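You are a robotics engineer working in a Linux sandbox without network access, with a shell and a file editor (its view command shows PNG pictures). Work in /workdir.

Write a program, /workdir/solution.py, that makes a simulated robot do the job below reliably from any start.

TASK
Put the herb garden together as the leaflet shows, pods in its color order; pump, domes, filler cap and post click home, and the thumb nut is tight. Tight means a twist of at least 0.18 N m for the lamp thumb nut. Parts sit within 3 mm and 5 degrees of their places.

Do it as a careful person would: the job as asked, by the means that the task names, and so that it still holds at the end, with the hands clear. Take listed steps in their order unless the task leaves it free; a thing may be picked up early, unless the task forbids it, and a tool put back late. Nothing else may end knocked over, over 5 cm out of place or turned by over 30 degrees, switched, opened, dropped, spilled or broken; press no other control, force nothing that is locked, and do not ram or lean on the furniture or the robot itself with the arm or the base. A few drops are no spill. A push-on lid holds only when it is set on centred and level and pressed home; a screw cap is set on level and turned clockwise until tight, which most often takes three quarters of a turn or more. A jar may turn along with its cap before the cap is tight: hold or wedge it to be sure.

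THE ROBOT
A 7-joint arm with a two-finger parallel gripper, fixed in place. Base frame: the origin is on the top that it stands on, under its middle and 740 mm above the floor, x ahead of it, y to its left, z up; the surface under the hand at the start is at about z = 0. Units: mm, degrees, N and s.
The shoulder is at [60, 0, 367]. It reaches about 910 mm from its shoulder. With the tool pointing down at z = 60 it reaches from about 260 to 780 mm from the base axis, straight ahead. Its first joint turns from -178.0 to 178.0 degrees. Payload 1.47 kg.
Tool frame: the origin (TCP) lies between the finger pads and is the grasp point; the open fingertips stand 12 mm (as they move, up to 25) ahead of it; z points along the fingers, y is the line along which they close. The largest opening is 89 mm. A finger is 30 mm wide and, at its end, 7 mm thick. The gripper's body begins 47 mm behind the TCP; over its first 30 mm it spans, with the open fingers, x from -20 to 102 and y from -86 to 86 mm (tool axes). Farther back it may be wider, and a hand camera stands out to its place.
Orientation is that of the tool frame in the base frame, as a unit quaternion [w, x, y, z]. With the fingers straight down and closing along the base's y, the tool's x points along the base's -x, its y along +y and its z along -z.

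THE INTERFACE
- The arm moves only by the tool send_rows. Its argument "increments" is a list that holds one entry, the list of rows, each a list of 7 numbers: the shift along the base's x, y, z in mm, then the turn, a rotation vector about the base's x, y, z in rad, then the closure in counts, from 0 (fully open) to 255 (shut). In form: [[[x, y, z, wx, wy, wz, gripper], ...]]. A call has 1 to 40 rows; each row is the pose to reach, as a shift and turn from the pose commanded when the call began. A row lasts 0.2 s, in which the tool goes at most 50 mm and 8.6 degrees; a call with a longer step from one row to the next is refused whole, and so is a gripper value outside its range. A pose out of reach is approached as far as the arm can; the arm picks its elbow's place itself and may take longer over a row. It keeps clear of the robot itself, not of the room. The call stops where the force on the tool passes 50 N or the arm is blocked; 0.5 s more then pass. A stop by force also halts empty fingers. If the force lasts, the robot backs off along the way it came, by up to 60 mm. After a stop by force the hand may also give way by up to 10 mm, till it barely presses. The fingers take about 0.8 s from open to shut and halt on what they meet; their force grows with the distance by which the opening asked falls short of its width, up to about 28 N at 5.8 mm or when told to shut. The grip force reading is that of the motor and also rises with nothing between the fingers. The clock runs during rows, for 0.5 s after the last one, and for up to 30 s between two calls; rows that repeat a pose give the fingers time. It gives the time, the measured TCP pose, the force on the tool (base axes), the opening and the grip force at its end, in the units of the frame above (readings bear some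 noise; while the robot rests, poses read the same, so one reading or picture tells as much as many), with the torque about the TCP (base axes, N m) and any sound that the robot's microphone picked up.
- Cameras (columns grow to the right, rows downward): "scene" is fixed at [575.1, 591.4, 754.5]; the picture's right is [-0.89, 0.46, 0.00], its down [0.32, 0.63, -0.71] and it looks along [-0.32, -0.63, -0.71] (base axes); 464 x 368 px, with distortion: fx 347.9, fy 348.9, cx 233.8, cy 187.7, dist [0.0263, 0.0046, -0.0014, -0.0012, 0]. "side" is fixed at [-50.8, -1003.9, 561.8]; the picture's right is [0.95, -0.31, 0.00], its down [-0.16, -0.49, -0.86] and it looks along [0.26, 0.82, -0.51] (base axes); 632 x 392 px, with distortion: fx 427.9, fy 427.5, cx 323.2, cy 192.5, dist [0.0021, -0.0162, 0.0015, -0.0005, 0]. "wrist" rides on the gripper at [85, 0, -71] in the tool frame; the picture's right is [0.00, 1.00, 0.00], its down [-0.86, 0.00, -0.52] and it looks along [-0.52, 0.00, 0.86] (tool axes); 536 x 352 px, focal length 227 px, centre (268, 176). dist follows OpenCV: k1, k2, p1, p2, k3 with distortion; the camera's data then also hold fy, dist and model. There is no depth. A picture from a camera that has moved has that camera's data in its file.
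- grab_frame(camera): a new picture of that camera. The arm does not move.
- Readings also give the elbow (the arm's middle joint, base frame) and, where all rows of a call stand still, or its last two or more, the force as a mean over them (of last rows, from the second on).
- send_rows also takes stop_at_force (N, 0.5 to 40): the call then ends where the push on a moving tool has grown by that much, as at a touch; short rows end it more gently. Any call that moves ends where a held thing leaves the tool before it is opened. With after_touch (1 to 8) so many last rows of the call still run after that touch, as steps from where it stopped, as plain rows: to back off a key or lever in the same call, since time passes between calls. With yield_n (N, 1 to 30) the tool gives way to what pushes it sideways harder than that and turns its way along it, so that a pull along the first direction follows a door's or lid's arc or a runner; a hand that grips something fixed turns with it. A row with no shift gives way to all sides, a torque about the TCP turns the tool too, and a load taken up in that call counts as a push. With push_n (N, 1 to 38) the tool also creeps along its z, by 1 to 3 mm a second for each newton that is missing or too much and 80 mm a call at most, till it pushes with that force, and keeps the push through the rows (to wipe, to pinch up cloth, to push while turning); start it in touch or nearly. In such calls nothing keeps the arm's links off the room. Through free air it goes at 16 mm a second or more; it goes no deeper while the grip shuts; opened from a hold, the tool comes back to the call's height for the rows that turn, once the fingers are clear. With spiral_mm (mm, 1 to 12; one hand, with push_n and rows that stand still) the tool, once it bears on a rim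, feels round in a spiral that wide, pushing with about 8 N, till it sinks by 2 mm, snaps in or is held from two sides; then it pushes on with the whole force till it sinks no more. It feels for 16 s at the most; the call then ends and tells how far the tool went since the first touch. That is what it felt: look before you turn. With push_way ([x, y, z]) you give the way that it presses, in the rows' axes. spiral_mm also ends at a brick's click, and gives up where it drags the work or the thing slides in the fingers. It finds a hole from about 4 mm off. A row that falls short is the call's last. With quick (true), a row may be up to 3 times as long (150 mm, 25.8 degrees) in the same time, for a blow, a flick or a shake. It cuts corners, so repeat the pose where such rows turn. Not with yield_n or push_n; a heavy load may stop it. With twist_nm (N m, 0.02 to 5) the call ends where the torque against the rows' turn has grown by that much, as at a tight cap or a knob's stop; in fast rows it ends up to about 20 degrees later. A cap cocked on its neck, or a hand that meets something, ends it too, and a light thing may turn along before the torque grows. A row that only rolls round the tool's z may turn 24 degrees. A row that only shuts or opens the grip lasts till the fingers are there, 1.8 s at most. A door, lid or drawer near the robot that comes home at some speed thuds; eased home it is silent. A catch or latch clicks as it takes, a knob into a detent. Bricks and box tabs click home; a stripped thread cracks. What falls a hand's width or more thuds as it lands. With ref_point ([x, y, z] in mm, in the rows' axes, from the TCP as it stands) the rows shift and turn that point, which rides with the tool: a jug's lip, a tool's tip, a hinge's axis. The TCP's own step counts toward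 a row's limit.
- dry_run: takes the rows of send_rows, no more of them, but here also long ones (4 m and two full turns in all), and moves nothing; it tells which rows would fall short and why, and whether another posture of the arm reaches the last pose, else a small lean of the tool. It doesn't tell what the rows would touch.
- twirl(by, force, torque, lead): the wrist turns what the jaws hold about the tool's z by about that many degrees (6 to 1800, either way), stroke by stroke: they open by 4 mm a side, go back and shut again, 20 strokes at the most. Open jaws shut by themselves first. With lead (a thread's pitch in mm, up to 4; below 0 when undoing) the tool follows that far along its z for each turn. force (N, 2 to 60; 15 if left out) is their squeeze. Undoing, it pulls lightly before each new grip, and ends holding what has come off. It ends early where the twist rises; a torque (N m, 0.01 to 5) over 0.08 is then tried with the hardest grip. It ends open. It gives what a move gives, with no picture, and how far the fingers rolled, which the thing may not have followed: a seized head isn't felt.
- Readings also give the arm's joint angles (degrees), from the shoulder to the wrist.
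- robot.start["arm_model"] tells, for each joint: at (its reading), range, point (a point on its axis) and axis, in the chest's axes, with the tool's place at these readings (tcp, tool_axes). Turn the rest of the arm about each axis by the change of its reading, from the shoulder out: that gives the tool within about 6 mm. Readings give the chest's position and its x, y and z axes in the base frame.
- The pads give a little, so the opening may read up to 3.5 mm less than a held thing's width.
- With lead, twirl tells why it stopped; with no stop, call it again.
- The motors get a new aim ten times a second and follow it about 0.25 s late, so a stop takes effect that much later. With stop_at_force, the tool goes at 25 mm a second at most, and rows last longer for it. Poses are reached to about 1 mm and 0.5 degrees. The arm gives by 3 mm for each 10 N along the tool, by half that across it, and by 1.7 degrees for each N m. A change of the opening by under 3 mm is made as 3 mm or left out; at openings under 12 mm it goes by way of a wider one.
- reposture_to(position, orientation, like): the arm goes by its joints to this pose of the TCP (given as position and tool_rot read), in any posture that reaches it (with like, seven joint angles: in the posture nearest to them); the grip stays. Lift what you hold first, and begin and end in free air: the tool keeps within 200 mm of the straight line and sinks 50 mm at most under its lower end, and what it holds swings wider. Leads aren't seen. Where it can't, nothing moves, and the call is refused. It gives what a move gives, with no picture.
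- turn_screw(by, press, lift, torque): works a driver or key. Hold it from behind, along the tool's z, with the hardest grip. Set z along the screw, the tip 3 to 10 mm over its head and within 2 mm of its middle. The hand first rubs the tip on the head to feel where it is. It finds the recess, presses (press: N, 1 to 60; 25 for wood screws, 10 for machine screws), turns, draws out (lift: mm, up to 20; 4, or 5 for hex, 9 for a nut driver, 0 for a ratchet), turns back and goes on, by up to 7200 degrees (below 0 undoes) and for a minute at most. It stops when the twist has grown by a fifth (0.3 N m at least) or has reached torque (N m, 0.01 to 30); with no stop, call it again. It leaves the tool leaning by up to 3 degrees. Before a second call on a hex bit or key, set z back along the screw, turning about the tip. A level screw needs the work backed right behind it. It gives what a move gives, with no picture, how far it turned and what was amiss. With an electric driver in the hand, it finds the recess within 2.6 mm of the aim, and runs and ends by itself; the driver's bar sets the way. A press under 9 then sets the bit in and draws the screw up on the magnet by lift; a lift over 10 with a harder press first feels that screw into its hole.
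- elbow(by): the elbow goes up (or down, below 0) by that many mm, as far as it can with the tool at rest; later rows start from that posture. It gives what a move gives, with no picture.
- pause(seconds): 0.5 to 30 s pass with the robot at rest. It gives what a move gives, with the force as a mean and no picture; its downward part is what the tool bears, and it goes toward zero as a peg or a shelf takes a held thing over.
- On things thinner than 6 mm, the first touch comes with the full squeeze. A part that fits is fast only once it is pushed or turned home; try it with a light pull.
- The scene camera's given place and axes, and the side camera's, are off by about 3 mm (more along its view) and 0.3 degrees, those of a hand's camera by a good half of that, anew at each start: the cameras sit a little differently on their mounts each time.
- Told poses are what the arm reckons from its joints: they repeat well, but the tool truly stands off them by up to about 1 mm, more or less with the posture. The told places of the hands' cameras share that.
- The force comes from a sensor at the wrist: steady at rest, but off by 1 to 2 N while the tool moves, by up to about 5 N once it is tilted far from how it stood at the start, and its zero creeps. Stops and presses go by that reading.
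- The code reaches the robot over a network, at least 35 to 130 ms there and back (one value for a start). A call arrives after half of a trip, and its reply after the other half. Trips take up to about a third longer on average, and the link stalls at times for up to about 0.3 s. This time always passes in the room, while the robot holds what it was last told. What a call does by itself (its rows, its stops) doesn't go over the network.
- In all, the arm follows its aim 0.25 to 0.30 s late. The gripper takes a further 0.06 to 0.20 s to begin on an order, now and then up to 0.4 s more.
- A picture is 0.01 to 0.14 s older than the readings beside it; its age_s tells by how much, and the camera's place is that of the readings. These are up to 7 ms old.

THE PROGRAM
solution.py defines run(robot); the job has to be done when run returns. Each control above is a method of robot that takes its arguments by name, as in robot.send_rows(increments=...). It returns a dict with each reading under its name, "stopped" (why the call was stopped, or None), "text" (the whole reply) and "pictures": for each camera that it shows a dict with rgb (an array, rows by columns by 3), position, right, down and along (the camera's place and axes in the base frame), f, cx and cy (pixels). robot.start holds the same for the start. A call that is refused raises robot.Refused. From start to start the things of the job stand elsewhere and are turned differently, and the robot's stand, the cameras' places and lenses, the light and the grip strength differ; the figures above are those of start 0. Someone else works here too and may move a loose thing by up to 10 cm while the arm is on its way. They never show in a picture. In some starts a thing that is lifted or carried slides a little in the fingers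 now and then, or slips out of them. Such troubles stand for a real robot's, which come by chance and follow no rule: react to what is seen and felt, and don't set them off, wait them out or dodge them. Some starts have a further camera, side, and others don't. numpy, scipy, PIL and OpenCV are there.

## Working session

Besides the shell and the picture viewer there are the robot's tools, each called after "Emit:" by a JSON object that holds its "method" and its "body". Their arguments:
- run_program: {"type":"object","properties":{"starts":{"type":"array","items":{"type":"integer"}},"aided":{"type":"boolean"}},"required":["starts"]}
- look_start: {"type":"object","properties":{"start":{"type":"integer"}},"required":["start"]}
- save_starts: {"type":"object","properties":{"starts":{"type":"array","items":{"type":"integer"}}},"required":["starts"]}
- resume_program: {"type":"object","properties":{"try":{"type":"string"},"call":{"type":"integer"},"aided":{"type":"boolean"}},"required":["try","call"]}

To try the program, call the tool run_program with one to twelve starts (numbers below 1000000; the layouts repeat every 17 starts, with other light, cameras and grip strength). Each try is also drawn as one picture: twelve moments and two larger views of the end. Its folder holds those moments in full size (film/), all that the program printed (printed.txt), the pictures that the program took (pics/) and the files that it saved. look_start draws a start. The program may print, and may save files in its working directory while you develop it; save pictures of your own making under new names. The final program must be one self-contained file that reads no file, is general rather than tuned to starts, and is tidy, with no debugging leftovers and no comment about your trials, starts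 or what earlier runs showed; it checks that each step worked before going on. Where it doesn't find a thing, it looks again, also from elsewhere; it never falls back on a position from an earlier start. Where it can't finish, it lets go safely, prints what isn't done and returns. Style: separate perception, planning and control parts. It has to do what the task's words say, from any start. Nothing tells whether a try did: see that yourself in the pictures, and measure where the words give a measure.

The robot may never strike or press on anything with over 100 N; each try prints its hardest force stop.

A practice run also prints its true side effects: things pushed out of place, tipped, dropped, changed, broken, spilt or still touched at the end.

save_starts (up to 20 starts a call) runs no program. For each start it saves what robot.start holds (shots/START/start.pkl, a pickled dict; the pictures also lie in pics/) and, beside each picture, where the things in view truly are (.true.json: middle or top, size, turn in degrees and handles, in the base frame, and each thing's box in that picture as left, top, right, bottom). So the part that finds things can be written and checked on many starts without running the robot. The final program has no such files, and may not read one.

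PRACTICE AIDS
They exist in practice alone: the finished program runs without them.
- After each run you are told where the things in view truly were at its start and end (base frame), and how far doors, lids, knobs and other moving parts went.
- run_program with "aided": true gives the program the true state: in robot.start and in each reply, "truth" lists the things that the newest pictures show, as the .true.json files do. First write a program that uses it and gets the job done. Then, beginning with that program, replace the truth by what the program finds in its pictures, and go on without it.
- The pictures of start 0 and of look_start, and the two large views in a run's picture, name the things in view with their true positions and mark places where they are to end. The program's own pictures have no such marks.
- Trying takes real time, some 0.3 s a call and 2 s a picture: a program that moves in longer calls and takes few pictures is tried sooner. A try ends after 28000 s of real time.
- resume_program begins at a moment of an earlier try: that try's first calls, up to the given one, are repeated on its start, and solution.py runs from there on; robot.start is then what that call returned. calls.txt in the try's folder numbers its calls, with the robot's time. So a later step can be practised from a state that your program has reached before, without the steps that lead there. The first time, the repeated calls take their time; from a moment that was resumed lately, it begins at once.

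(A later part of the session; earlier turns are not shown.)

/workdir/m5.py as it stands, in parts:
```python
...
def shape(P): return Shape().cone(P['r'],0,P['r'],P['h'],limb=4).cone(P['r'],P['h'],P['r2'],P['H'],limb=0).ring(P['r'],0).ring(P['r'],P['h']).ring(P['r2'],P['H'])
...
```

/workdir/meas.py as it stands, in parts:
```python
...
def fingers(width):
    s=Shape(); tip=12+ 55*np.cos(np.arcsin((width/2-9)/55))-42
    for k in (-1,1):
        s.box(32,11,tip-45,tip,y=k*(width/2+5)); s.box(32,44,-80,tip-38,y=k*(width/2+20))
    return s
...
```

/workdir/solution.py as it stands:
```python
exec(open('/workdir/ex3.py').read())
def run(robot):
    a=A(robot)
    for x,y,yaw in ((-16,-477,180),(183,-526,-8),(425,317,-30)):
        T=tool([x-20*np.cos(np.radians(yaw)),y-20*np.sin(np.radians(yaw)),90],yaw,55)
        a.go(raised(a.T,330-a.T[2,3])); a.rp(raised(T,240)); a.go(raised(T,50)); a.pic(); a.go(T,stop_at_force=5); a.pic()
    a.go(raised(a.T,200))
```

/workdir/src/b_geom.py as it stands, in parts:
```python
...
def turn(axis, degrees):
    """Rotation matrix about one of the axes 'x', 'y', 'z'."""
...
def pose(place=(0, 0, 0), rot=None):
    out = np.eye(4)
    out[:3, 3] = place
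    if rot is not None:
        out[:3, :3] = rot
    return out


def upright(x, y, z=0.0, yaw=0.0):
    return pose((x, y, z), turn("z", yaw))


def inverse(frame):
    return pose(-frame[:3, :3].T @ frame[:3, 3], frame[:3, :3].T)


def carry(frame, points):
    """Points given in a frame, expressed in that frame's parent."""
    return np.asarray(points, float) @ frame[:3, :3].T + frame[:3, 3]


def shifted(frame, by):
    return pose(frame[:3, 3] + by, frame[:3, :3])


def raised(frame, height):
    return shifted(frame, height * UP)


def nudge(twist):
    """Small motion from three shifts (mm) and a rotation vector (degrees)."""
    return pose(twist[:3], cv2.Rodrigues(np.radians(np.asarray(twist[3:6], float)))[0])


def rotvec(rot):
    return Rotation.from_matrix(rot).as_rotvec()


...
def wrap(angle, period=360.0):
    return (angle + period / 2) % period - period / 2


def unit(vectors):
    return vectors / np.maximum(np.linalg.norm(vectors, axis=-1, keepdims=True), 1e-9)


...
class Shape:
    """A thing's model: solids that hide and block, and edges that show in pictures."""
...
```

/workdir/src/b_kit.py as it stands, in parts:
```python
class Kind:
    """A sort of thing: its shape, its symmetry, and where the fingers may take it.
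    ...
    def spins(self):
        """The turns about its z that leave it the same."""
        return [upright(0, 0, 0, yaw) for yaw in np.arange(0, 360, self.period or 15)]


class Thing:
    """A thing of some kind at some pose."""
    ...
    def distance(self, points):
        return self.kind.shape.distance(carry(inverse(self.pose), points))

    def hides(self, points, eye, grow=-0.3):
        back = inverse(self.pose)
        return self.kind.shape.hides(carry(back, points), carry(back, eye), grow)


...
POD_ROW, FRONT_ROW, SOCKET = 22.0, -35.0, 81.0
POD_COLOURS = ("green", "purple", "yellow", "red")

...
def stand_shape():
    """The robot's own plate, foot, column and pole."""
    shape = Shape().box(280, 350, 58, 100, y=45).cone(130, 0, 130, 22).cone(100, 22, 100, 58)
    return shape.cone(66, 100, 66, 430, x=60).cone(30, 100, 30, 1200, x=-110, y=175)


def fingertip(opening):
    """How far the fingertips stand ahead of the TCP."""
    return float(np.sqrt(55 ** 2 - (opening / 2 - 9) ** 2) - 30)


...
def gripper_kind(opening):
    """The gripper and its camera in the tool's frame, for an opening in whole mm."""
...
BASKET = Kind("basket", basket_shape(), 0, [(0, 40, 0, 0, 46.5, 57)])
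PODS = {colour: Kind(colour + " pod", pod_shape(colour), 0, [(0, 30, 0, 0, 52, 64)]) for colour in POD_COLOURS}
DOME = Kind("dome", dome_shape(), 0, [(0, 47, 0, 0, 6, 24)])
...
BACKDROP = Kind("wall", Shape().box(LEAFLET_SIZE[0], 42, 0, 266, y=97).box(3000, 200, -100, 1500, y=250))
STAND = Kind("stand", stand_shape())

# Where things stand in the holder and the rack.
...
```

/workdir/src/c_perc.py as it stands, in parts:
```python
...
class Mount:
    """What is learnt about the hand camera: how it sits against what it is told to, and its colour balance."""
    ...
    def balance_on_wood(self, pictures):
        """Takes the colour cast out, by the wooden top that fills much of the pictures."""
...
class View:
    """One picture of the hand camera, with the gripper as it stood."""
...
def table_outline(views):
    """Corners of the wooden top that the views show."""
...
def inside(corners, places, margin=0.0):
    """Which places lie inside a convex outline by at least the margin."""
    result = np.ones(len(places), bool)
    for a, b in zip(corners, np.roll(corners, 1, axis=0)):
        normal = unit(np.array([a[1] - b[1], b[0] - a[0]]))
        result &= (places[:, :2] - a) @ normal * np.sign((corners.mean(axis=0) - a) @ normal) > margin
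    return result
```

View /workdir/v/a.png

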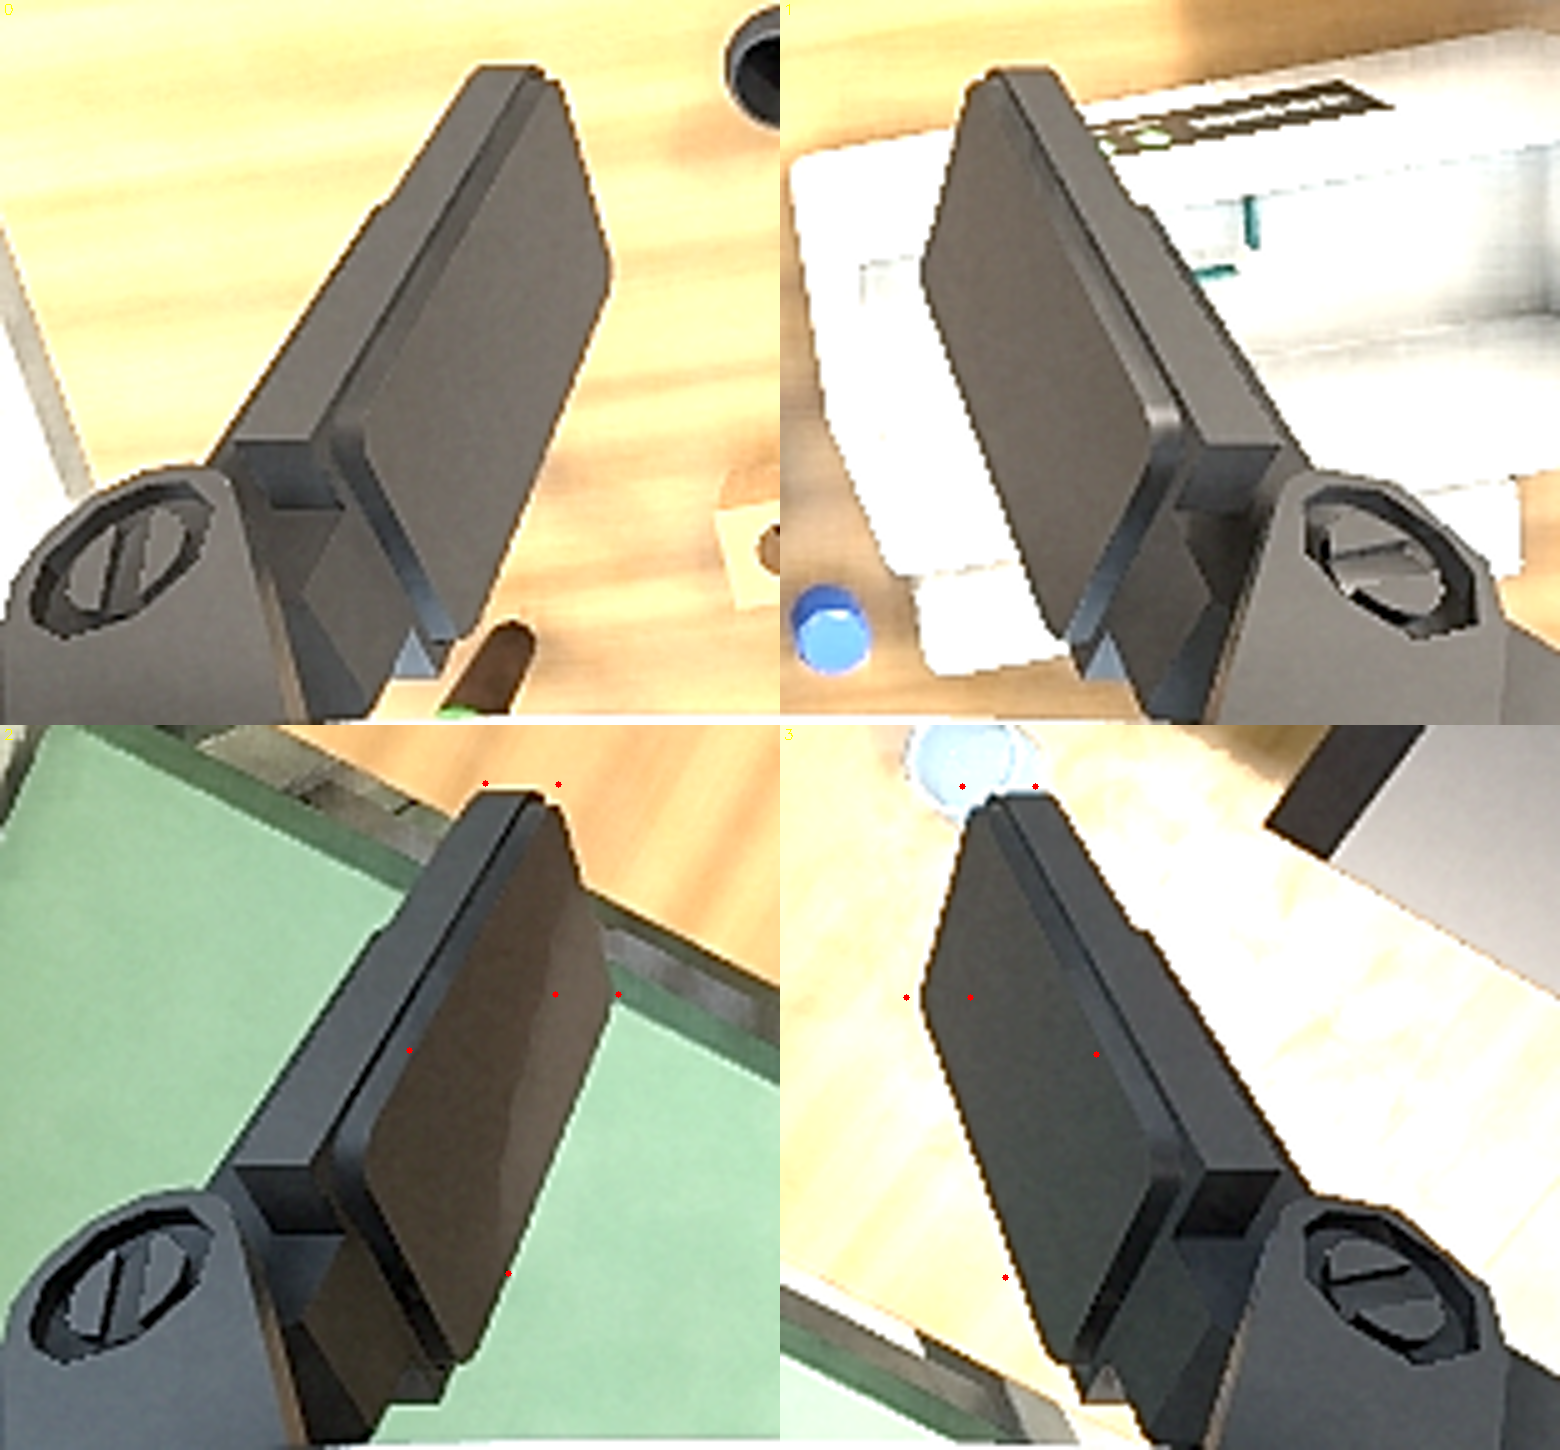

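```bash
cd /workdir && cat > src/d_kin.py <<'EOF'


# =============================================================================
# 3. Planning
# =============================================================================

# ---- The arm ----------------------------------------------------------------

SHOULDER = np.array([60.0, 0.0, 367.0])
UPPER_ARM, ELBOW_OFFSET = 293.0, 52.5
FOREARM, FOREARM_OFFSET = 342.5, 77.5
WRIST_OFFSET, WRIST_TO_TCP = 76.0, 247.0

# The joint ranges that plans keep to, and how near to their ends a joint begins to strain.
JOINT_LOW = np.array([-170.0, -100, -100, 42, -120, 10, -165])
JOINT_HIGH = np.array([170.0, 110, 100, 175, 120, 165, 165])
JOINT_EASE = np.array([20.0, 20, 30, 20, 40, 20, 35])


def dot(a, b):
    return (a * b).sum(axis=-1)


def tool_pose(place, yaw, tilt=0.0):
    """The tool pointing down with its camera looking along the yaw; a tilt swings the fingers that way."""
    return pose(place, turn("z", yaw) @ turn("y", 180 - tilt))


def forward(joints):
    """Frames of the upper arm, forearm, wrist and tool for seven joint angles."""
    q = joints
    upper = pose(SHOULDER, turn("z", q[0]) @ turn("y", q[1]) @ turn("z", q[2]))
    fore = upper @ pose((ELBOW_OFFSET, 0, UPPER_ARM), turn("y", q[3] - 180) @ turn("x", 180))
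    wrist = fore @ pose((FOREARM_OFFSET, 0, FOREARM), turn("z", q[4]) @ turn("y", -q[5]))
    return upper, fore, wrist, wrist @ pose((WRIST_OFFSET, 0, WRIST_TO_TCP), turn("z", q[6]))


def postures(tool):
    """Elbow-up ways to reach a tool pose: joint angles, swivels and elbow places, by the roll of the last joint."""
    tool_x, tool_y, tool_z = tool[:3, :3].T
    roll = np.radians(np.arange(-165.0, 166.0, 3.0))[:, None]
    offset = np.cos(roll) * tool_x - np.sin(roll) * tool_y
    hinge = -np.sin(roll) * tool_x - np.cos(roll) * tool_y
    reach = tool[:3, 3] - WRIST_TO_TCP * tool_z - WRIST_OFFSET * offset - SHOULDER
    length = np.linalg.norm(reach, axis=1)
    line = reach / length[:, None]
    by_sine = UPPER_ARM * FOREARM_OFFSET + ELBOW_OFFSET * FOREARM
    by_cosine = UPPER_ARM * FOREARM - ELBOW_OFFSET * FOREARM_OFFSET
    squares = UPPER_ARM ** 2 + ELBOW_OFFSET ** 2 + FOREARM ** 2 + FOREARM_OFFSET ** 2
    cosine = (squares - length ** 2) / (2 * np.hypot(by_sine, by_cosine))
    bend = np.arccos(np.clip(cosine, -1, 1)) - np.arctan2(by_sine, by_cosine)
    s, c = np.sin(bend), np.cos(bend)
    a = (UPPER_ARM + FOREARM_OFFSET * s - FOREARM * c) / length
    b = (ELBOW_OFFSET + FOREARM_OFFSET * c + FOREARM * s) / length
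    top = unit(UP - line[:, 2:] * line)
    side = np.cross(line, top)
    share = np.hypot(dot(top, hinge), dot(side, hinge))
    needed = (s * b - c * a) * dot(line, hinge) / ((c * b + s * a) * np.maximum(share, 1e-9))
    middle, spread = np.arctan2(dot(side, hinge), dot(top, hinge)), np.arccos(np.clip(needed, -1, 1))
    one, other = wrap(middle + spread, 2 * np.pi), wrap(middle - spread, 2 * np.pi)
    swivel = np.where(np.abs(one) < np.abs(other), one, other)
    out = np.cos(swivel)[:, None] * top + np.sin(swivel)[:, None] * side
    upper, across = a[:, None] * line + b[:, None] * out, b[:, None] * line - a[:, None] * out
    fore, fore_across = s[:, None] * across - c[:, None] * upper, c[:, None] * across + s[:, None] * upper
    sign = np.where(dot(upper[:, :2], across[:, :2]) >= 0, 1.0, -1.0)
    q1 = np.arctan2(sign * upper[:, 1], sign * upper[:, 0])
    q2 = sign * np.arccos(np.clip(upper[:, 2], -1, 1))
    pitch_axis = np.c_[-np.sin(q1), np.cos(q1), 0 * q1]
    q3 = np.arctan2(dot(across, pitch_axis), dot(across, np.cross(pitch_axis, upper)))
    q6 = np.arctan2(dot(offset, fore), fore @ tool_z)
    rolled = np.cos(q6)[:, None] * offset - np.sin(q6)[:, None] * tool_z
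    q5 = np.arctan2(dot(rolled, np.cross(fore, fore_across)), dot(rolled, fore_across))
    joints = np.degrees(np.c_[q1, q2, q3, np.pi - bend, q5, q6, roll])
    real = (np.abs(cosine) < 1) & (np.abs(needed) < 1)
    return joints[real], np.degrees(swivel[real]), (SHOULDER + UPPER_ARM * upper + ELBOW_OFFSET * across)[real]


def squeeze(room, ease):
    """Cost of having little room: 0 with as much as the ease, 1 with none, infinite with less."""
    return np.where(room < 0, np.inf, np.maximum(1 - room / ease, 0) ** 2)


def easiest_posture(tool):
    """Strain and joint angles of the easiest way to reach a tool pose; the strain is infinite out of reach."""
    joints, swivels, elbows = postures(tool)
    if not len(joints):
        return np.inf, None
    to_elbow, to_pole = (elbows - SHOULDER)[:, :2], POLE - SHOULDER[:2]
    nearest = np.clip(to_elbow @ to_pole / np.maximum(dot(to_elbow, to_elbow), 1), 0, 1)[:, None] * to_elbow
    strains = squeeze(np.minimum(joints - JOINT_LOW, JOINT_HIGH - joints), JOINT_EASE).sum(axis=1)
    strains += 1.5 * squeeze(np.linalg.norm(nearest - to_pole, axis=1) - 105, 60) + (swivels / 35) ** 2
    strains[np.abs(swivels) > 55] = np.inf
    return strains.min(), joints[strains.argmin()]


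def arm_balls(joints):
    """Middles and radii of balls that cover the arm from the elbow to the gripper."""
    _, fore, wrist, _ = forward(joints)
    middles = np.vstack([carry(fore, [(0, 0, 0), (77, 0, 110), (77, 0, 190), (77, 0, 270)]),
                         carry(wrist, [(0, 0, 0), (76, 0, 0), (76, 0, 55)])])
    return middles, np.array([60, 48, 48, 48, 54, 50, 44])
EOF
cat > src/e_plan.py <<'EOF'


# ---- Keeping clear ----------------------------------------------------------

def gap(a, b, limit):
    """Distance between two things, as far as it is below the limit; below 0 where they overlap."""
    if np.linalg.norm(a.middle - b.middle) > a.kind.radius + b.kind.radius + limit:
        return limit
    for one, other in ((a, b), (b, a)):
        if one.kind.radius < 400:
            points = carry(inverse(other.pose) @ one.pose, one.kind.skin)
            points = points[((points > other.kind.low - limit) & (points < other.kind.high + limit)).all(axis=1)]
            if len(points):
                limit = max(min(limit, other.kind.shape.distance(points).min()), -3.0)
    return limit


class Hand:
    """The gripper at some opening, and the kind that it holds at some pose in the tool's frame."""

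    def __init__(self, opening, kind=None, in_hand=None):
        self.opening, self.kind, self.in_hand = opening, kind, in_hand

    def gaps(self, tool, things, limit):
        """How far the gripper (first row) and what it holds (second row) are from each of the things."""
        bodies = [Thing(gripper_kind(round(self.opening)), tool)]
        if self.kind:
            bodies.append(Thing(self.kind, tool @ self.in_hand))
        return np.array([[gap(body, thing, limit) for thing in things] for body in bodies])


def arm_gap(joints, things):
    middles, radii = arm_balls(joints)
    tall = [thing for thing in things if thing.middle[2] + thing.kind.radius > middles[:, 2].min() - 100]
    return min((thing.distance(middles) - radii).min() for thing in tall)


def strain_at(tool, opening, things, touching=()):
    """How awkward a pose is for the arm and the empty gripper; it may come very near to what it is touching."""
    strain, joints = easiest_posture(tool)
    if np.isfinite(strain):
        gaps = Hand(opening).gaps(tool, things, 16)[0]
        close = np.array([thing in touching for thing in things])
        strain += squeeze(gaps[close] - 0.3, 1e-6).sum() + 2 * squeeze(gaps[~close] - 3, 13).sum()
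    if np.isfinite(strain):
        strain += squeeze(arm_gap(joints, things) - 5, 35)
    return float(strain)


def between(start, goal, step, degrees=7.0):
    """Poses along the straight way from one pose to another, without the first."""
    shift, spin = goal[:3, 3] - start[:3, 3], rotvec(goal[:3, :3] @ start[:3, :3].T)
    count = int(max(np.linalg.norm(shift) / step, np.degrees(np.linalg.norm(spin)) / degrees)) + 1
    return [pose(start[:3, 3] + share * shift, cv2.Rodrigues(share * spin)[0] @ start[:3, :3])
            for share in np.arange(1, count + 1) / count]


def leaves_freely(corners, hand, things):
    """Whether a way that begins among things comes no nearer to any of them than it must."""
    first = hand.gaps(corners[0], things, 5)
    needed = np.where(first < -2, -np.inf, np.minimum(first - 0.8, 4))
    for start, goal in zip(corners, corners[1:]):
        strain, joints = easiest_posture(goal)
        if not np.isfinite(strain) or arm_gap(joints, things) < 5:
            return False
        if any((hand.gaps(tool, things, 5) < needed).any() for tool in between(start, goal, 12)):
            return False
    return True


def way_out(tool, height, hand, things):
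    """Corners of a way from a pose among things up into free air: straight up, or else first aside."""
    ways = [[height * UP], [-height * tool[:3, 2] / max(-tool[2, 2], 0.6)]]
    for slide, lift, heading in itertools.product((40, 90), (14, 32), range(0, 360, 30)):
        aside = slide * turn("z", heading)[:, 0]
        ways.append([lift * UP, lift * UP + aside, height * UP + aside])
    for way in ways:
        corners = [tool] + [shifted(tool, offset) for offset in way]
        if leaves_freely(corners, hand, things) and hand.gaps(corners[-1], things, 10).min() > 6:
            return corners[1:]
    return None


# ---- Routes through free air ------------------------------------------------

def to_polar(tool, roll):
    """A tool pose as bearing, range, height, twist and two leans about the arm's base; the twist lies near the roll."""
    x, y, z = tool[:3, 3] - SHOULDER * (1, 1, 0)
    bearing = np.degrees(np.arctan2(y, x))
    local = turn("z", -bearing) @ tool[:3, :3]
    lean = unit(np.cross(-UP, local[:, 2])) * np.arccos(np.clip(-local[2, 2], -1, 1))
    level = cv2.Rodrigues(-lean)[0] @ local
    twist = roll + wrap(-np.degrees(np.arctan2(level[1, 0], level[0, 0])) - roll)
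    return np.array([bearing, np.hypot(x, y), z, twist, *np.degrees(lean[:2])])


def from_polar(polar):
    bearing, radius, z, twist, *lean = polar
    local = nudge((radius, 0, z, *lean, 0)) @ tool_pose((0, 0, 0), 180 - twist)
    return upright(SHOULDER[0], SHOULDER[1], 0, bearing) @ local


def sweep(corners, step):
    """Tool poses along polar corners, at most a step and about 7 degrees apart, without the first."""
    tools = []
    for a, b in zip(corners, corners[1:]):
        change = b - a
        length = np.linalg.norm([np.radians(change[0]) * max(a[1], b[1]), change[1], change[2]])
        degrees = abs(change[0] - change[3]) + np.linalg.norm(change[4:]) + 0.5 * abs(change[0])
        count = int(np.ceil(max(length / step, degrees / 7, abs(change[3]) / 9) - 0.01))
        tools += [from_polar(a + change * k / count) for k in range(1, count + 1)]
    return tools


def within_reach(polar):
    """The polar pose, moved in or out as little as is needed to reach it with ease."""
    tries = [polar + (0, shift, 0, 0, 0, 0) for shift in (0, -25, 25, -50, 50, -90, 90, -140)]
    return next((one for one in tries if easiest_posture(from_polar(one))[0] < 1.5), polar)


def route(start, roll, goal, hand, things):
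    """Tool poses that lead from one pose in free air to another, as low as is safe; None if there are none."""
    strain, joints = easiest_posture(goal)
    if not np.isfinite(strain):
        return None
    first, last = to_polar(start, roll), to_polar(goal, joints[6])
    ends = [(end[:3, 3], hand.gaps(end, things, 25).min() - 1.5) for end in (start, goal)]

    def shortfall(tools, worst):
        """By how much a route falls short of the room that it should have, given up once beyond the worst."""
        short = 0.0
        for tool in tools[::2] + tools[1::2]:
            needed = min([22] + [room + 0.15 * np.linalg.norm(tool[:3, 3] - place) for place, room in ends])
            effort, angles = easiest_posture(tool)
            if not np.isfinite(effort):
                short = max(short, 6.0 if np.linalg.norm(tool[:3, 3] - start[:3, 3]) < 60 else np.inf)
            else:
                short = max(short, min(needed, 8) - arm_gap(angles, things))
            room = hand.gaps(tool, things, 25).min()
            short = max(short, needed - room if room > min(4, ends[0][1], ends[1][1]) else np.inf)
            if short >= worst:
                break
        return short

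    low = min(first[2], last[2])
    options = sorted(itertools.product(range(0, 440, 40), (0, 70, 150), (0, 1, 2)), key=lambda o: o[0] + o[1] + 45 * o[2])
    best, worst = None, 14.0
    for climb, bulge, turning in options:
        if low + climb > 520:
            continue
        near, far = (np.r_[end[0], end[1], max(end[2], low + climb), end[3:]] for end in (first, last))
        vias = [near, far]
        if bulge or turning:
            out = [np.r_[end[0], max(end[1], min(end[1] + bulge, 480)), end[2:]] for end in vias]
            turned = [np.r_[out[0][:3], out[1][3:]], np.r_[out[1][:3], out[0][3:]]][turning - 1:turning]
            vias = [near, out[0], *turned, out[1], far]
        tools = sweep([first, *map(within_reach, vias), last], 30)
        short = shortfall(tools, worst)
        if short < worst:
            best, worst = tools or [goal], short
        if worst <= 0 or (best and worst <= 6 and climb > 200):
            break
    return best


# ---- Grips ------------------------------------------------------------------

FULL_OPENING = 88.0


class Grip:
    """A way to hold a kind: the tool's pose in the kind's frame, the width between the jaws, and its drawback."""

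    def __init__(self, frame, width, drawback):
        self.frame, self.width, self.drawback = frame, width, drawback
        self.wide, self.loose = min(width + 16, FULL_OPENING), width + 8


@functools.lru_cache(maxsize=None)
def grips_of(kind, tilts):
    """Grips on a kind's bands with the tool tilted about its closing line, the soundest first."""
    grips = []
    for (heading, width, x, y, low, high), tilt in itertools.product(kind.bands, tilts):
        half, tip = (high - low) / 2, fingertip(width)
        band = np.c_[np.full(21, x), np.full(21, y), np.linspace(low, high, 21)]
        depths = np.arange(max(half, 12 if abs(tilt) >= 40 else 0), -half, -2.5)[:5]
        for side, depth in itertools.product((0, -7, 7) if abs(tilt) > 5 else (0,), depths):
            frame = tool_pose(band[10], heading, tilt) @ pose((-side, 0, depth - tip))
            on_pad = carry(inverse(frame), band)
            share = np.mean((np.abs(on_pad[:, 0]) < 13) & (on_pad[:, 2] < tip + 0.1))
            jaws = Thing(gripper_kind(width + 2), frame)
            if 2 * half * share >= 5 and gap(jaws, Thing(kind, np.eye(4)), 2) > 0.5:
                grips.append(Grip(frame, width, 2.5 * (1 - share) ** 2 + (tilt / 30) ** 2 + abs(side) / 40))
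    return sorted(grips, key=lambda grip: grip.drawback)


class Stop:
    """A tool pose among things, as one of a thing's like poses gives it, with the way out from there."""

    def __init__(self, strain, spin, tool):
        self.strain, self.spin, self.tool = strain, spin, tool
        self.way_out = self.way_in = None


def stops_at(frame, kind, hold, openings, things, touching, bound=np.inf):
    """Stops for a tool pose (hold) in the frame of a kind, turned in all ways that leave it the same; best first."""
    tools = [(spin, frame @ spin @ hold) for spin in kind.spins()]
    ranked = sorted(((easiest_posture(tool)[0], spin, tool) for spin, tool in tools if tool[2, 2] < -0.45),
                    key=lambda entry: entry[0])
    stops = []
    for strain, spin, tool in ranked:
        if strain < bound:
            strain = strain_at(tool, openings[0], things, touching)
        for opening in openings[1:] if strain < bound else ():
            strain = max(strain, strain_at(tool, opening, things, touching))
        if strain < bound:
            stops.append(Stop(strain, spin, tool))
    return sorted(stops, key=lambda stop: stop.strain)


def plan_pick(part, grip, things, touching, bound=np.inf):
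    """The best stop for taking a part with a grip, with its ways in and out; None if there is none."""
    others = [thing for thing in things if thing is not part]
    stops = stops_at(part.pose, part.kind, grip.frame, (grip.wide, grip.width), others, touching, bound)
    for stop in stops[:4]:
        stop.way_in = way_out(stop.tool, 65, Hand(grip.wide), things)
        load = Hand(grip.width, part.kind, inverse(grip.frame))
        stop.way_out = stop.way_in and way_out(stop.tool, 80, load, others)
        if stop.way_out:
            stop.strain += 0.3 * (len(stop.way_in) - 1)
            return stop
    return None


def plan_put(kind, hold, grip, target, things, bound=np.inf):
    """The best stop for setting a held kind down at a target; None if there is none."""
    for stop in stops_at(target.pose, kind, hold, (grip.loose, grip.width), things, target.touching, bound)[:4]:
        stop.way_in = [raised(stop.tool, target.hover)]
        load = Hand(grip.width, kind, inverse(hold))
        loaded = [thing for thing in things if thing not in target.touching]
        if leaves_freely([stop.tool, *stop.way_in], load, loaded):
            stop.way_out = way_out(stop.tool, 60, Hand(grip.loose), [*things, Thing(kind, target.pose)])
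            if stop.way_out:
                return stop
    return None


class Target:
    """A pose at which to set a part down, what it touches there, and how high it hovers first."""

    def __init__(self, frame, touching, hover):
        self.pose, self.touching, self.hover = frame, touching, hover


class Transfer:
    """How to bring a part to a target in one grip."""

    def __init__(self, grip, pick, target, put):
        self.grip, self.pick, self.target, self.put = grip, pick, target, put
        self.strain = grip.drawback + pick.strain + put.strain


def plan_transfer(part, grips, targets, things, touching, bound=np.inf):
    """The least awkward transfer of a part to one of the targets, if one is under the bound."""
    best, others = None, [thing for thing in things if thing is not part]
    for grip in grips:
        if grip.drawback >= bound:
            break
        pick = plan_pick(part, grip, things, touching, bound - grip.drawback)
        for target in targets if pick else ():
            put = plan_put(part.kind, grip.frame, grip, target, others, bound - grip.drawback - pick.strain)
            if put:
                best = Transfer(grip, pick, target, put)
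                bound = best.strain - 0.15
    return best


# ---- Views ------------------------------------------------------------------

CAMERA_PLACE = np.array([85.0, 0.0, -71.0])
CLEAR_SIGHT = unit(np.array([-0.3, 0.0, 0.95]))     # a line of sight that passes the fingers, in the tool's frame
LOOK_DOWN = -21.0                                   # the tilt at which that line is about plumb


def viewing_pose(point, distance, yaw, tilt):
    """The tool pose from which the camera sees a point at a distance."""
    return tool_pose(point, yaw, tilt) @ pose(-CAMERA_PLACE - distance * CLEAR_SIGHT)


def survey_ring(radius, height, bearings, side):
    """Tool poses that look down on a circle round the arm, with the camera turned to one side."""
    return [viewing_pose(SHOULDER * (1, 1, 0) + radius * turn("z", bearing)[:, 0], height, bearing + side, LOOK_DOWN)
            for bearing in bearings]


def plan_view(point, distance, things, yaws, tilts, subject=()):
    """The easiest pose from which a point is in clear sight; None if there is none."""
    best, bound = None, np.inf
    for extra, tilt, yaw in itertools.product((0, 50, 110), tilts, yaws):
        drawback = extra / 100 + abs(tilt - tilts[0]) / 40
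        tool = viewing_pose(point, distance + extra, yaw, tilt)
        strain, joints = easiest_posture(tool)
        if strain + drawback >= bound or arm_gap(joints, things) < 20:
            continue
        hidden = any(thing.hides(np.array([point]), carry(tool, CAMERA_PLACE), 6)[0]
                     for thing in things if thing not in subject and thing.distance(np.array([point]))[0] > 8)
        if strain + drawback + 2 * hidden < bound and Hand(FULL_OPENING).gaps(tool, things, 30).min() > 25:
            best, bound = tool, strain + drawback + 2 * hidden
    return best
EOF
cat > src/f_ctrl.py <<'EOF'


# =============================================================================
# 4. Control
# =============================================================================

class Trouble(Exception):
    """A step went otherwise than planned; the job looks again and tries anew."""


class Dropped(Trouble):
    """The part has left the fingers."""


def counts_for(opening):
    """The gripper's closure for an opening."""
    return float(np.interp(opening, (0, 19.6, 36.4, 88.8), (255, 200, 150, 0)))


class Arm:
    """The robot's calls, with the readings of the last one."""

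    def __init__(self, robot):
        self.robot, self.mount = robot, Mount()
        self.closure = 0.0
        self.held_width = None      # the opening at which a part is held
        self.sounds = []
        self._read(robot.start)

    def _read(self, reply):
        w, x, y, z = reply["tool_rot"]
        self.tool = pose(reply["position"], Rotation.from_quat([x, y, z, w]).as_matrix())
        self.joints = np.array(reply["joint angles"])
        self.opening = reply["gripper_width"]
        self.force = np.array(reply["force"] if reply.get("mean force") is None else reply["mean force"])
        self.stopped, self.text = reply.get("stopped"), reply.get("text", "")
        if reply.get("heard"):
            self.sounds.append(str(reply["heard"]))
        if self.held_width is not None and self.opening < self.held_width - 2:
            self.held_width = None
            raise Dropped("the part has left the fingers")

    def _call(self, name, **arguments):
        try:
            reply = getattr(self.robot, name)(**arguments)
        except self.robot.Refused as refusal:
            raise Trouble(f"the robot refused a move ({refusal})") from None
        self._read(reply)

    def heard(self, sound):
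        return any(sound in heard for heard in self.sounds)

    def picture(self):
        return self.robot.grab_frame(camera="wrist")["pictures"]["wrist"], self.tool, self.opening

    def look(self):
        return View(*self.picture(), self.mount)

    def _rows(self, tools, **options):
        back = self.tool[:3, :3].T
        rows = [[*(tool[:3, 3] - self.tool[:3, 3]), *rotvec(tool[:3, :3] @ back), self.closure] for tool in tools]
        self._call("send_rows", increments=[np.array(rows).tolist()], **options)

    def follow(self, tools, **options):
        """Runs through poses, in as many calls as it takes; tells whether the last one was reached."""
        tools = list(tools)
        while tools:
            tools[:1] = between(self.tool, tools[0], 48, 8.4)
            turns = np.array([np.linalg.norm(rotvec(tool[:3, :3] @ self.tool[:3, :3].T)) for tool in tools[:40]])
            count = int(np.argmax(np.r_[turns > 2.6, True]))
            self._rows(tools[:count], **options)
            if self.stopped or not self.is_at(tools[count - 1], 6):
                return False
            del tools[:count]
        return True

    def is_at(self, tool, tolerance):
        """Whether the tool is within the tolerance (mm, and half as many degrees) of a pose."""
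        error = inverse(tool) @ self.tool
        return max(np.linalg.norm(error[:3, 3]), 2 * np.degrees(np.linalg.norm(rotvec(error[:3, :3])))) < tolerance

    def glide(self, goal, step=20.0):
        """Goes straight to a pose, a step in each row."""
        if not self.follow(between(self.tool, goal, step)):
            raise Trouble(f"a straight move fell short ({self.stopped})")

    def settle(self, goal):
        """Takes out what is left between the tool and a pose nearby."""
        for _ in range(2):
            if not self.is_at(goal, 0.35):
                self.glide(goal, 10)

    def feel(self, goal, force, step=4.0):
        """Goes straight to a pose, but stops at a touch; tells whether it got there."""
        return self.follow(between(self.tool, goal, step), stop_at_force=force)

    def shift(self, by, step=8.0):
        """Moves by an offset, whatever the tool is bearing on."""
        self._rows(between(self.tool, shifted(self.tool, by), step))

    def push(self, force, seconds=1.6, **options):
        """Presses straight down with a force."""
        self._rows([self.tool] * round(seconds / 0.2), push_n=force, push_way=[0, 0, -1], **options)

    def reposture(self, tool):
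        """Goes by the joints to the easiest posture for a pose."""
        x, y, z, w = Rotation.from_matrix(tool[:3, :3]).as_quat().tolist()
        self._call("reposture_to", position=tool[:3, 3].tolist(), orientation=[w, x, y, z],
                   like=easiest_posture(tool)[1].tolist())

    def set_jaws(self, opening):
        self.held_width = None
        closure = 0.0 if opening >= FULL_OPENING else counts_for(opening)
        if closure != self.closure:
            self.closure = closure
            self._rows([self.tool])

    def pause(self, seconds=0.5):
        self._call("pause", seconds=seconds)

    def twirl(self, degrees, torque, lead):
        self.held_width = None
        self._call("twirl", by=degrees, torque=torque, lead=lead)
        self.closure = counts_for(self.opening)
EOF
python3 - <<'EOF'
s=open('/workdir/src/b_kit.py').read()
s=s.replace('x=-110, y=175)','*POLE)').replace('POD_COLOURS =','POLE = np.array([-110.0, 175.0])\nPOD_COLOURS =')
s=s.replace('STAND = Kind("stand", stand_shape())','STAND = Kind("stand", stand_shape())\nTABLE = Kind("table", Shape().box(4000, 4000, -100, 0))')
s=s.replace('[(0, 30, 0, 0, 52, 64)]','[(0, 30, 0, 0, 54.5, 64)]')
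open('/workdir/src/b_kit.py','w').write(s)
EOF
cat > build.py <<'EOF'
import sys,glob
parts=[f for f in sorted(glob.glob('/workdir/src/*.py')) if not (len(sys.argv)>1 and '/g_' in f and 'nojob' in sys.argv)]
s=''.join(open(f).read() for f in parts)
for a in sys.argv[1:]:
    if a.endswith('.py'): s+='\n\n'+open(a).read()
open('/workdir/solution.py','w').write(s); print(len(s.split('\n')),'lines')
EOF
cat > x_survey.py <<'EOF'
import pickle
def run(robot):
    arm=Arm(robot); things=[Thing(TABLE,np.eye(4)),Thing(STAND,np.eye(4))]; log=[]
    def go(tool):
        path=route(arm.tool,arm.joints[6],tool,Hand(89),things)
        ok=path is not None and arm.follow(path)
        log.append('%s %s %s'%(ok,(arm.joints-easiest_posture(tool)[1]).round(),arm.stopped)); return ok
    arm.glide(raised(arm.tool,max(390-arm.tool[2,3],1)),40)
    ring=survey_ring(390,450,np.linspace(-112,112,9),90)
    if arm.tool[1,3]>0: ring=ring[::-1]
    try: arm.reposture(ring[0])
    except Trouble as e: print(e)
    pics=[]
    for tool in ring:
        if go(tool): pics.append(arm.picture())
    arm.mount.balance_on_wood([p[0] for p in pics])
    table=table_outline([View(*p,arm.mount) for p in pics])
    ring2=[t for t in survey_ring(600,410,np.linspace(-100,100,11),-90) if inside(table,t[None,:3,3],130)[0]]
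    if arm.tool[1,3]>0: ring2=ring2[::-1]
    for tool in ring2:
        if go(tool): pics.append(arm.picture())
    open('log.txt','w').write('\n'.join(log)); print(len(pics),sum(l.startswith('False') for l in log))
EOF
python3 build.py x_survey.py && cat > t7.py <<'EOF'
exec(open('/workdir/solution.py').read())
import time
np.set_printoptions(precision=1,suppress=True,linewidth=170)
things=[Thing(TABLE,np.eye(4)),Thing(STAND,np.eye(4))]
ring=survey_ring(390,450,np.linspace(-112,112,9),90)+survey_ring(600,410,np.linspace(100,-100,11),-90)
t0=time.time()
for a,b in zip(ring,ring[1:]):
    s,q=easiest_posture(a); assert np.allclose(forward(q)[3],a,atol=1e-6); assert np.allclose(from_polar(to_polar(a,q[6])),a,atol=1e-6)
    r=route(a,q[6],b,Hand(89),things); print(a[:3,3],round(s,2),q,to_polar(a,q[6])[3].round(),r and len(r))
print(time.time()-t0)
EOF
python3 t7.py
```

```text
1388 lines
[ -10.8 -392.   352.4] 0.0 [-83.6  -9.   -5.4 122.8 -20.8  75.6 120. ] 102.0 7
[ 181.5 -379.4  352.4] 0.0 [-55.6  -9.   -5.4 122.8 -20.8  75.6 120. ] 102.0 7
[ 345.4 -277.9  352.4] 0.0 [-27.6  -9.   -5.4 122.8 -20.8  75.6 120. ] 102.0 7
[ 442.5 -111.4  352.4] 0.0 [  0.4  -9.   -5.4 122.8 -20.8  75.6 120. ] 102.0 7
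[450.   81.2 352.4] 0.0 [ 28.4  -9.   -5.4 122.8 -20.8  75.6 120. ] 102.0 7
[366.2 254.8 352.4] 0.0 [ 56.4  -9.   -5.4 122.8 -20.8  75.6 120. ] 102.0 7
[210.8 368.7 352.4] 0.0 [ 84.4  -9.   -5.4 122.8 -20.8  75.6 120. ] 102.0 7
[ 20.  396.3 352.4] 0.0 [112.4  -9.   -5.4 122.8 -20.8  75.6 120. ] 102.0 None
[-161.4  331.2  352.4] 0.0 [140.4  -9.   -5.4 122.8 -20.8  75.6 120. ] 102.0 None
[ 33.4 604.6 312.5] 0.0 [  85.9   31.7   -1.3   77.    21.4   78.  -111. ] -97.0 8
[241.7 577.2 312.5] 0.0 [  65.9   31.7   -1.3   77.    21.4   78.  -111. ] -97.0 8
[428.2 480.2 312.5] 0.0 [  45.9   31.7   -1.3   77.    21.4   78.  -111. ] -97.0 8
[570.3 325.3 312.5] 0.0 [  25.9   31.7   -1.3   77.    21.4   78.  -111. ] -97.0 8
[650.8 131.2 312.5] 0.0 [   5.9   31.7   -1.3   77.    21.4   78.  -111. ] -97.0 8
[660.  -78.8 312.5] 0.0 [ -14.1   31.7   -1.3   77.    21.4   78.  -111. ] -97.0 8
[ 596.9 -279.2  312.5] 0.0 [ -34.1   31.7   -1.3   77.    21.4   78.  -111. ] -97.0 8
[ 469.  -446.   312.5] 0.0 [ -54.1   31.7   -1.3   77.    21.4   78.  -111. ] -97.0 8
[ 291.8 -559.   312.5] 0.0 [ -74.1   31.7   -1.3   77.    21.4   78.  -111. ] -97.0 8
[  86.6 -604.6  312.5] 0.0 [ -94.1   31.7   -1.3   77.    21.4   78.  -111. ] -97.0 8
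0.7587776184082031
```

```bash
cd /workdir && sed -i 's/np.linspace(-112,112,9)/np.linspace(-115,85,9)/' x_survey.py && python3 build.py x_survey.py
```

```text
1388 lines
```

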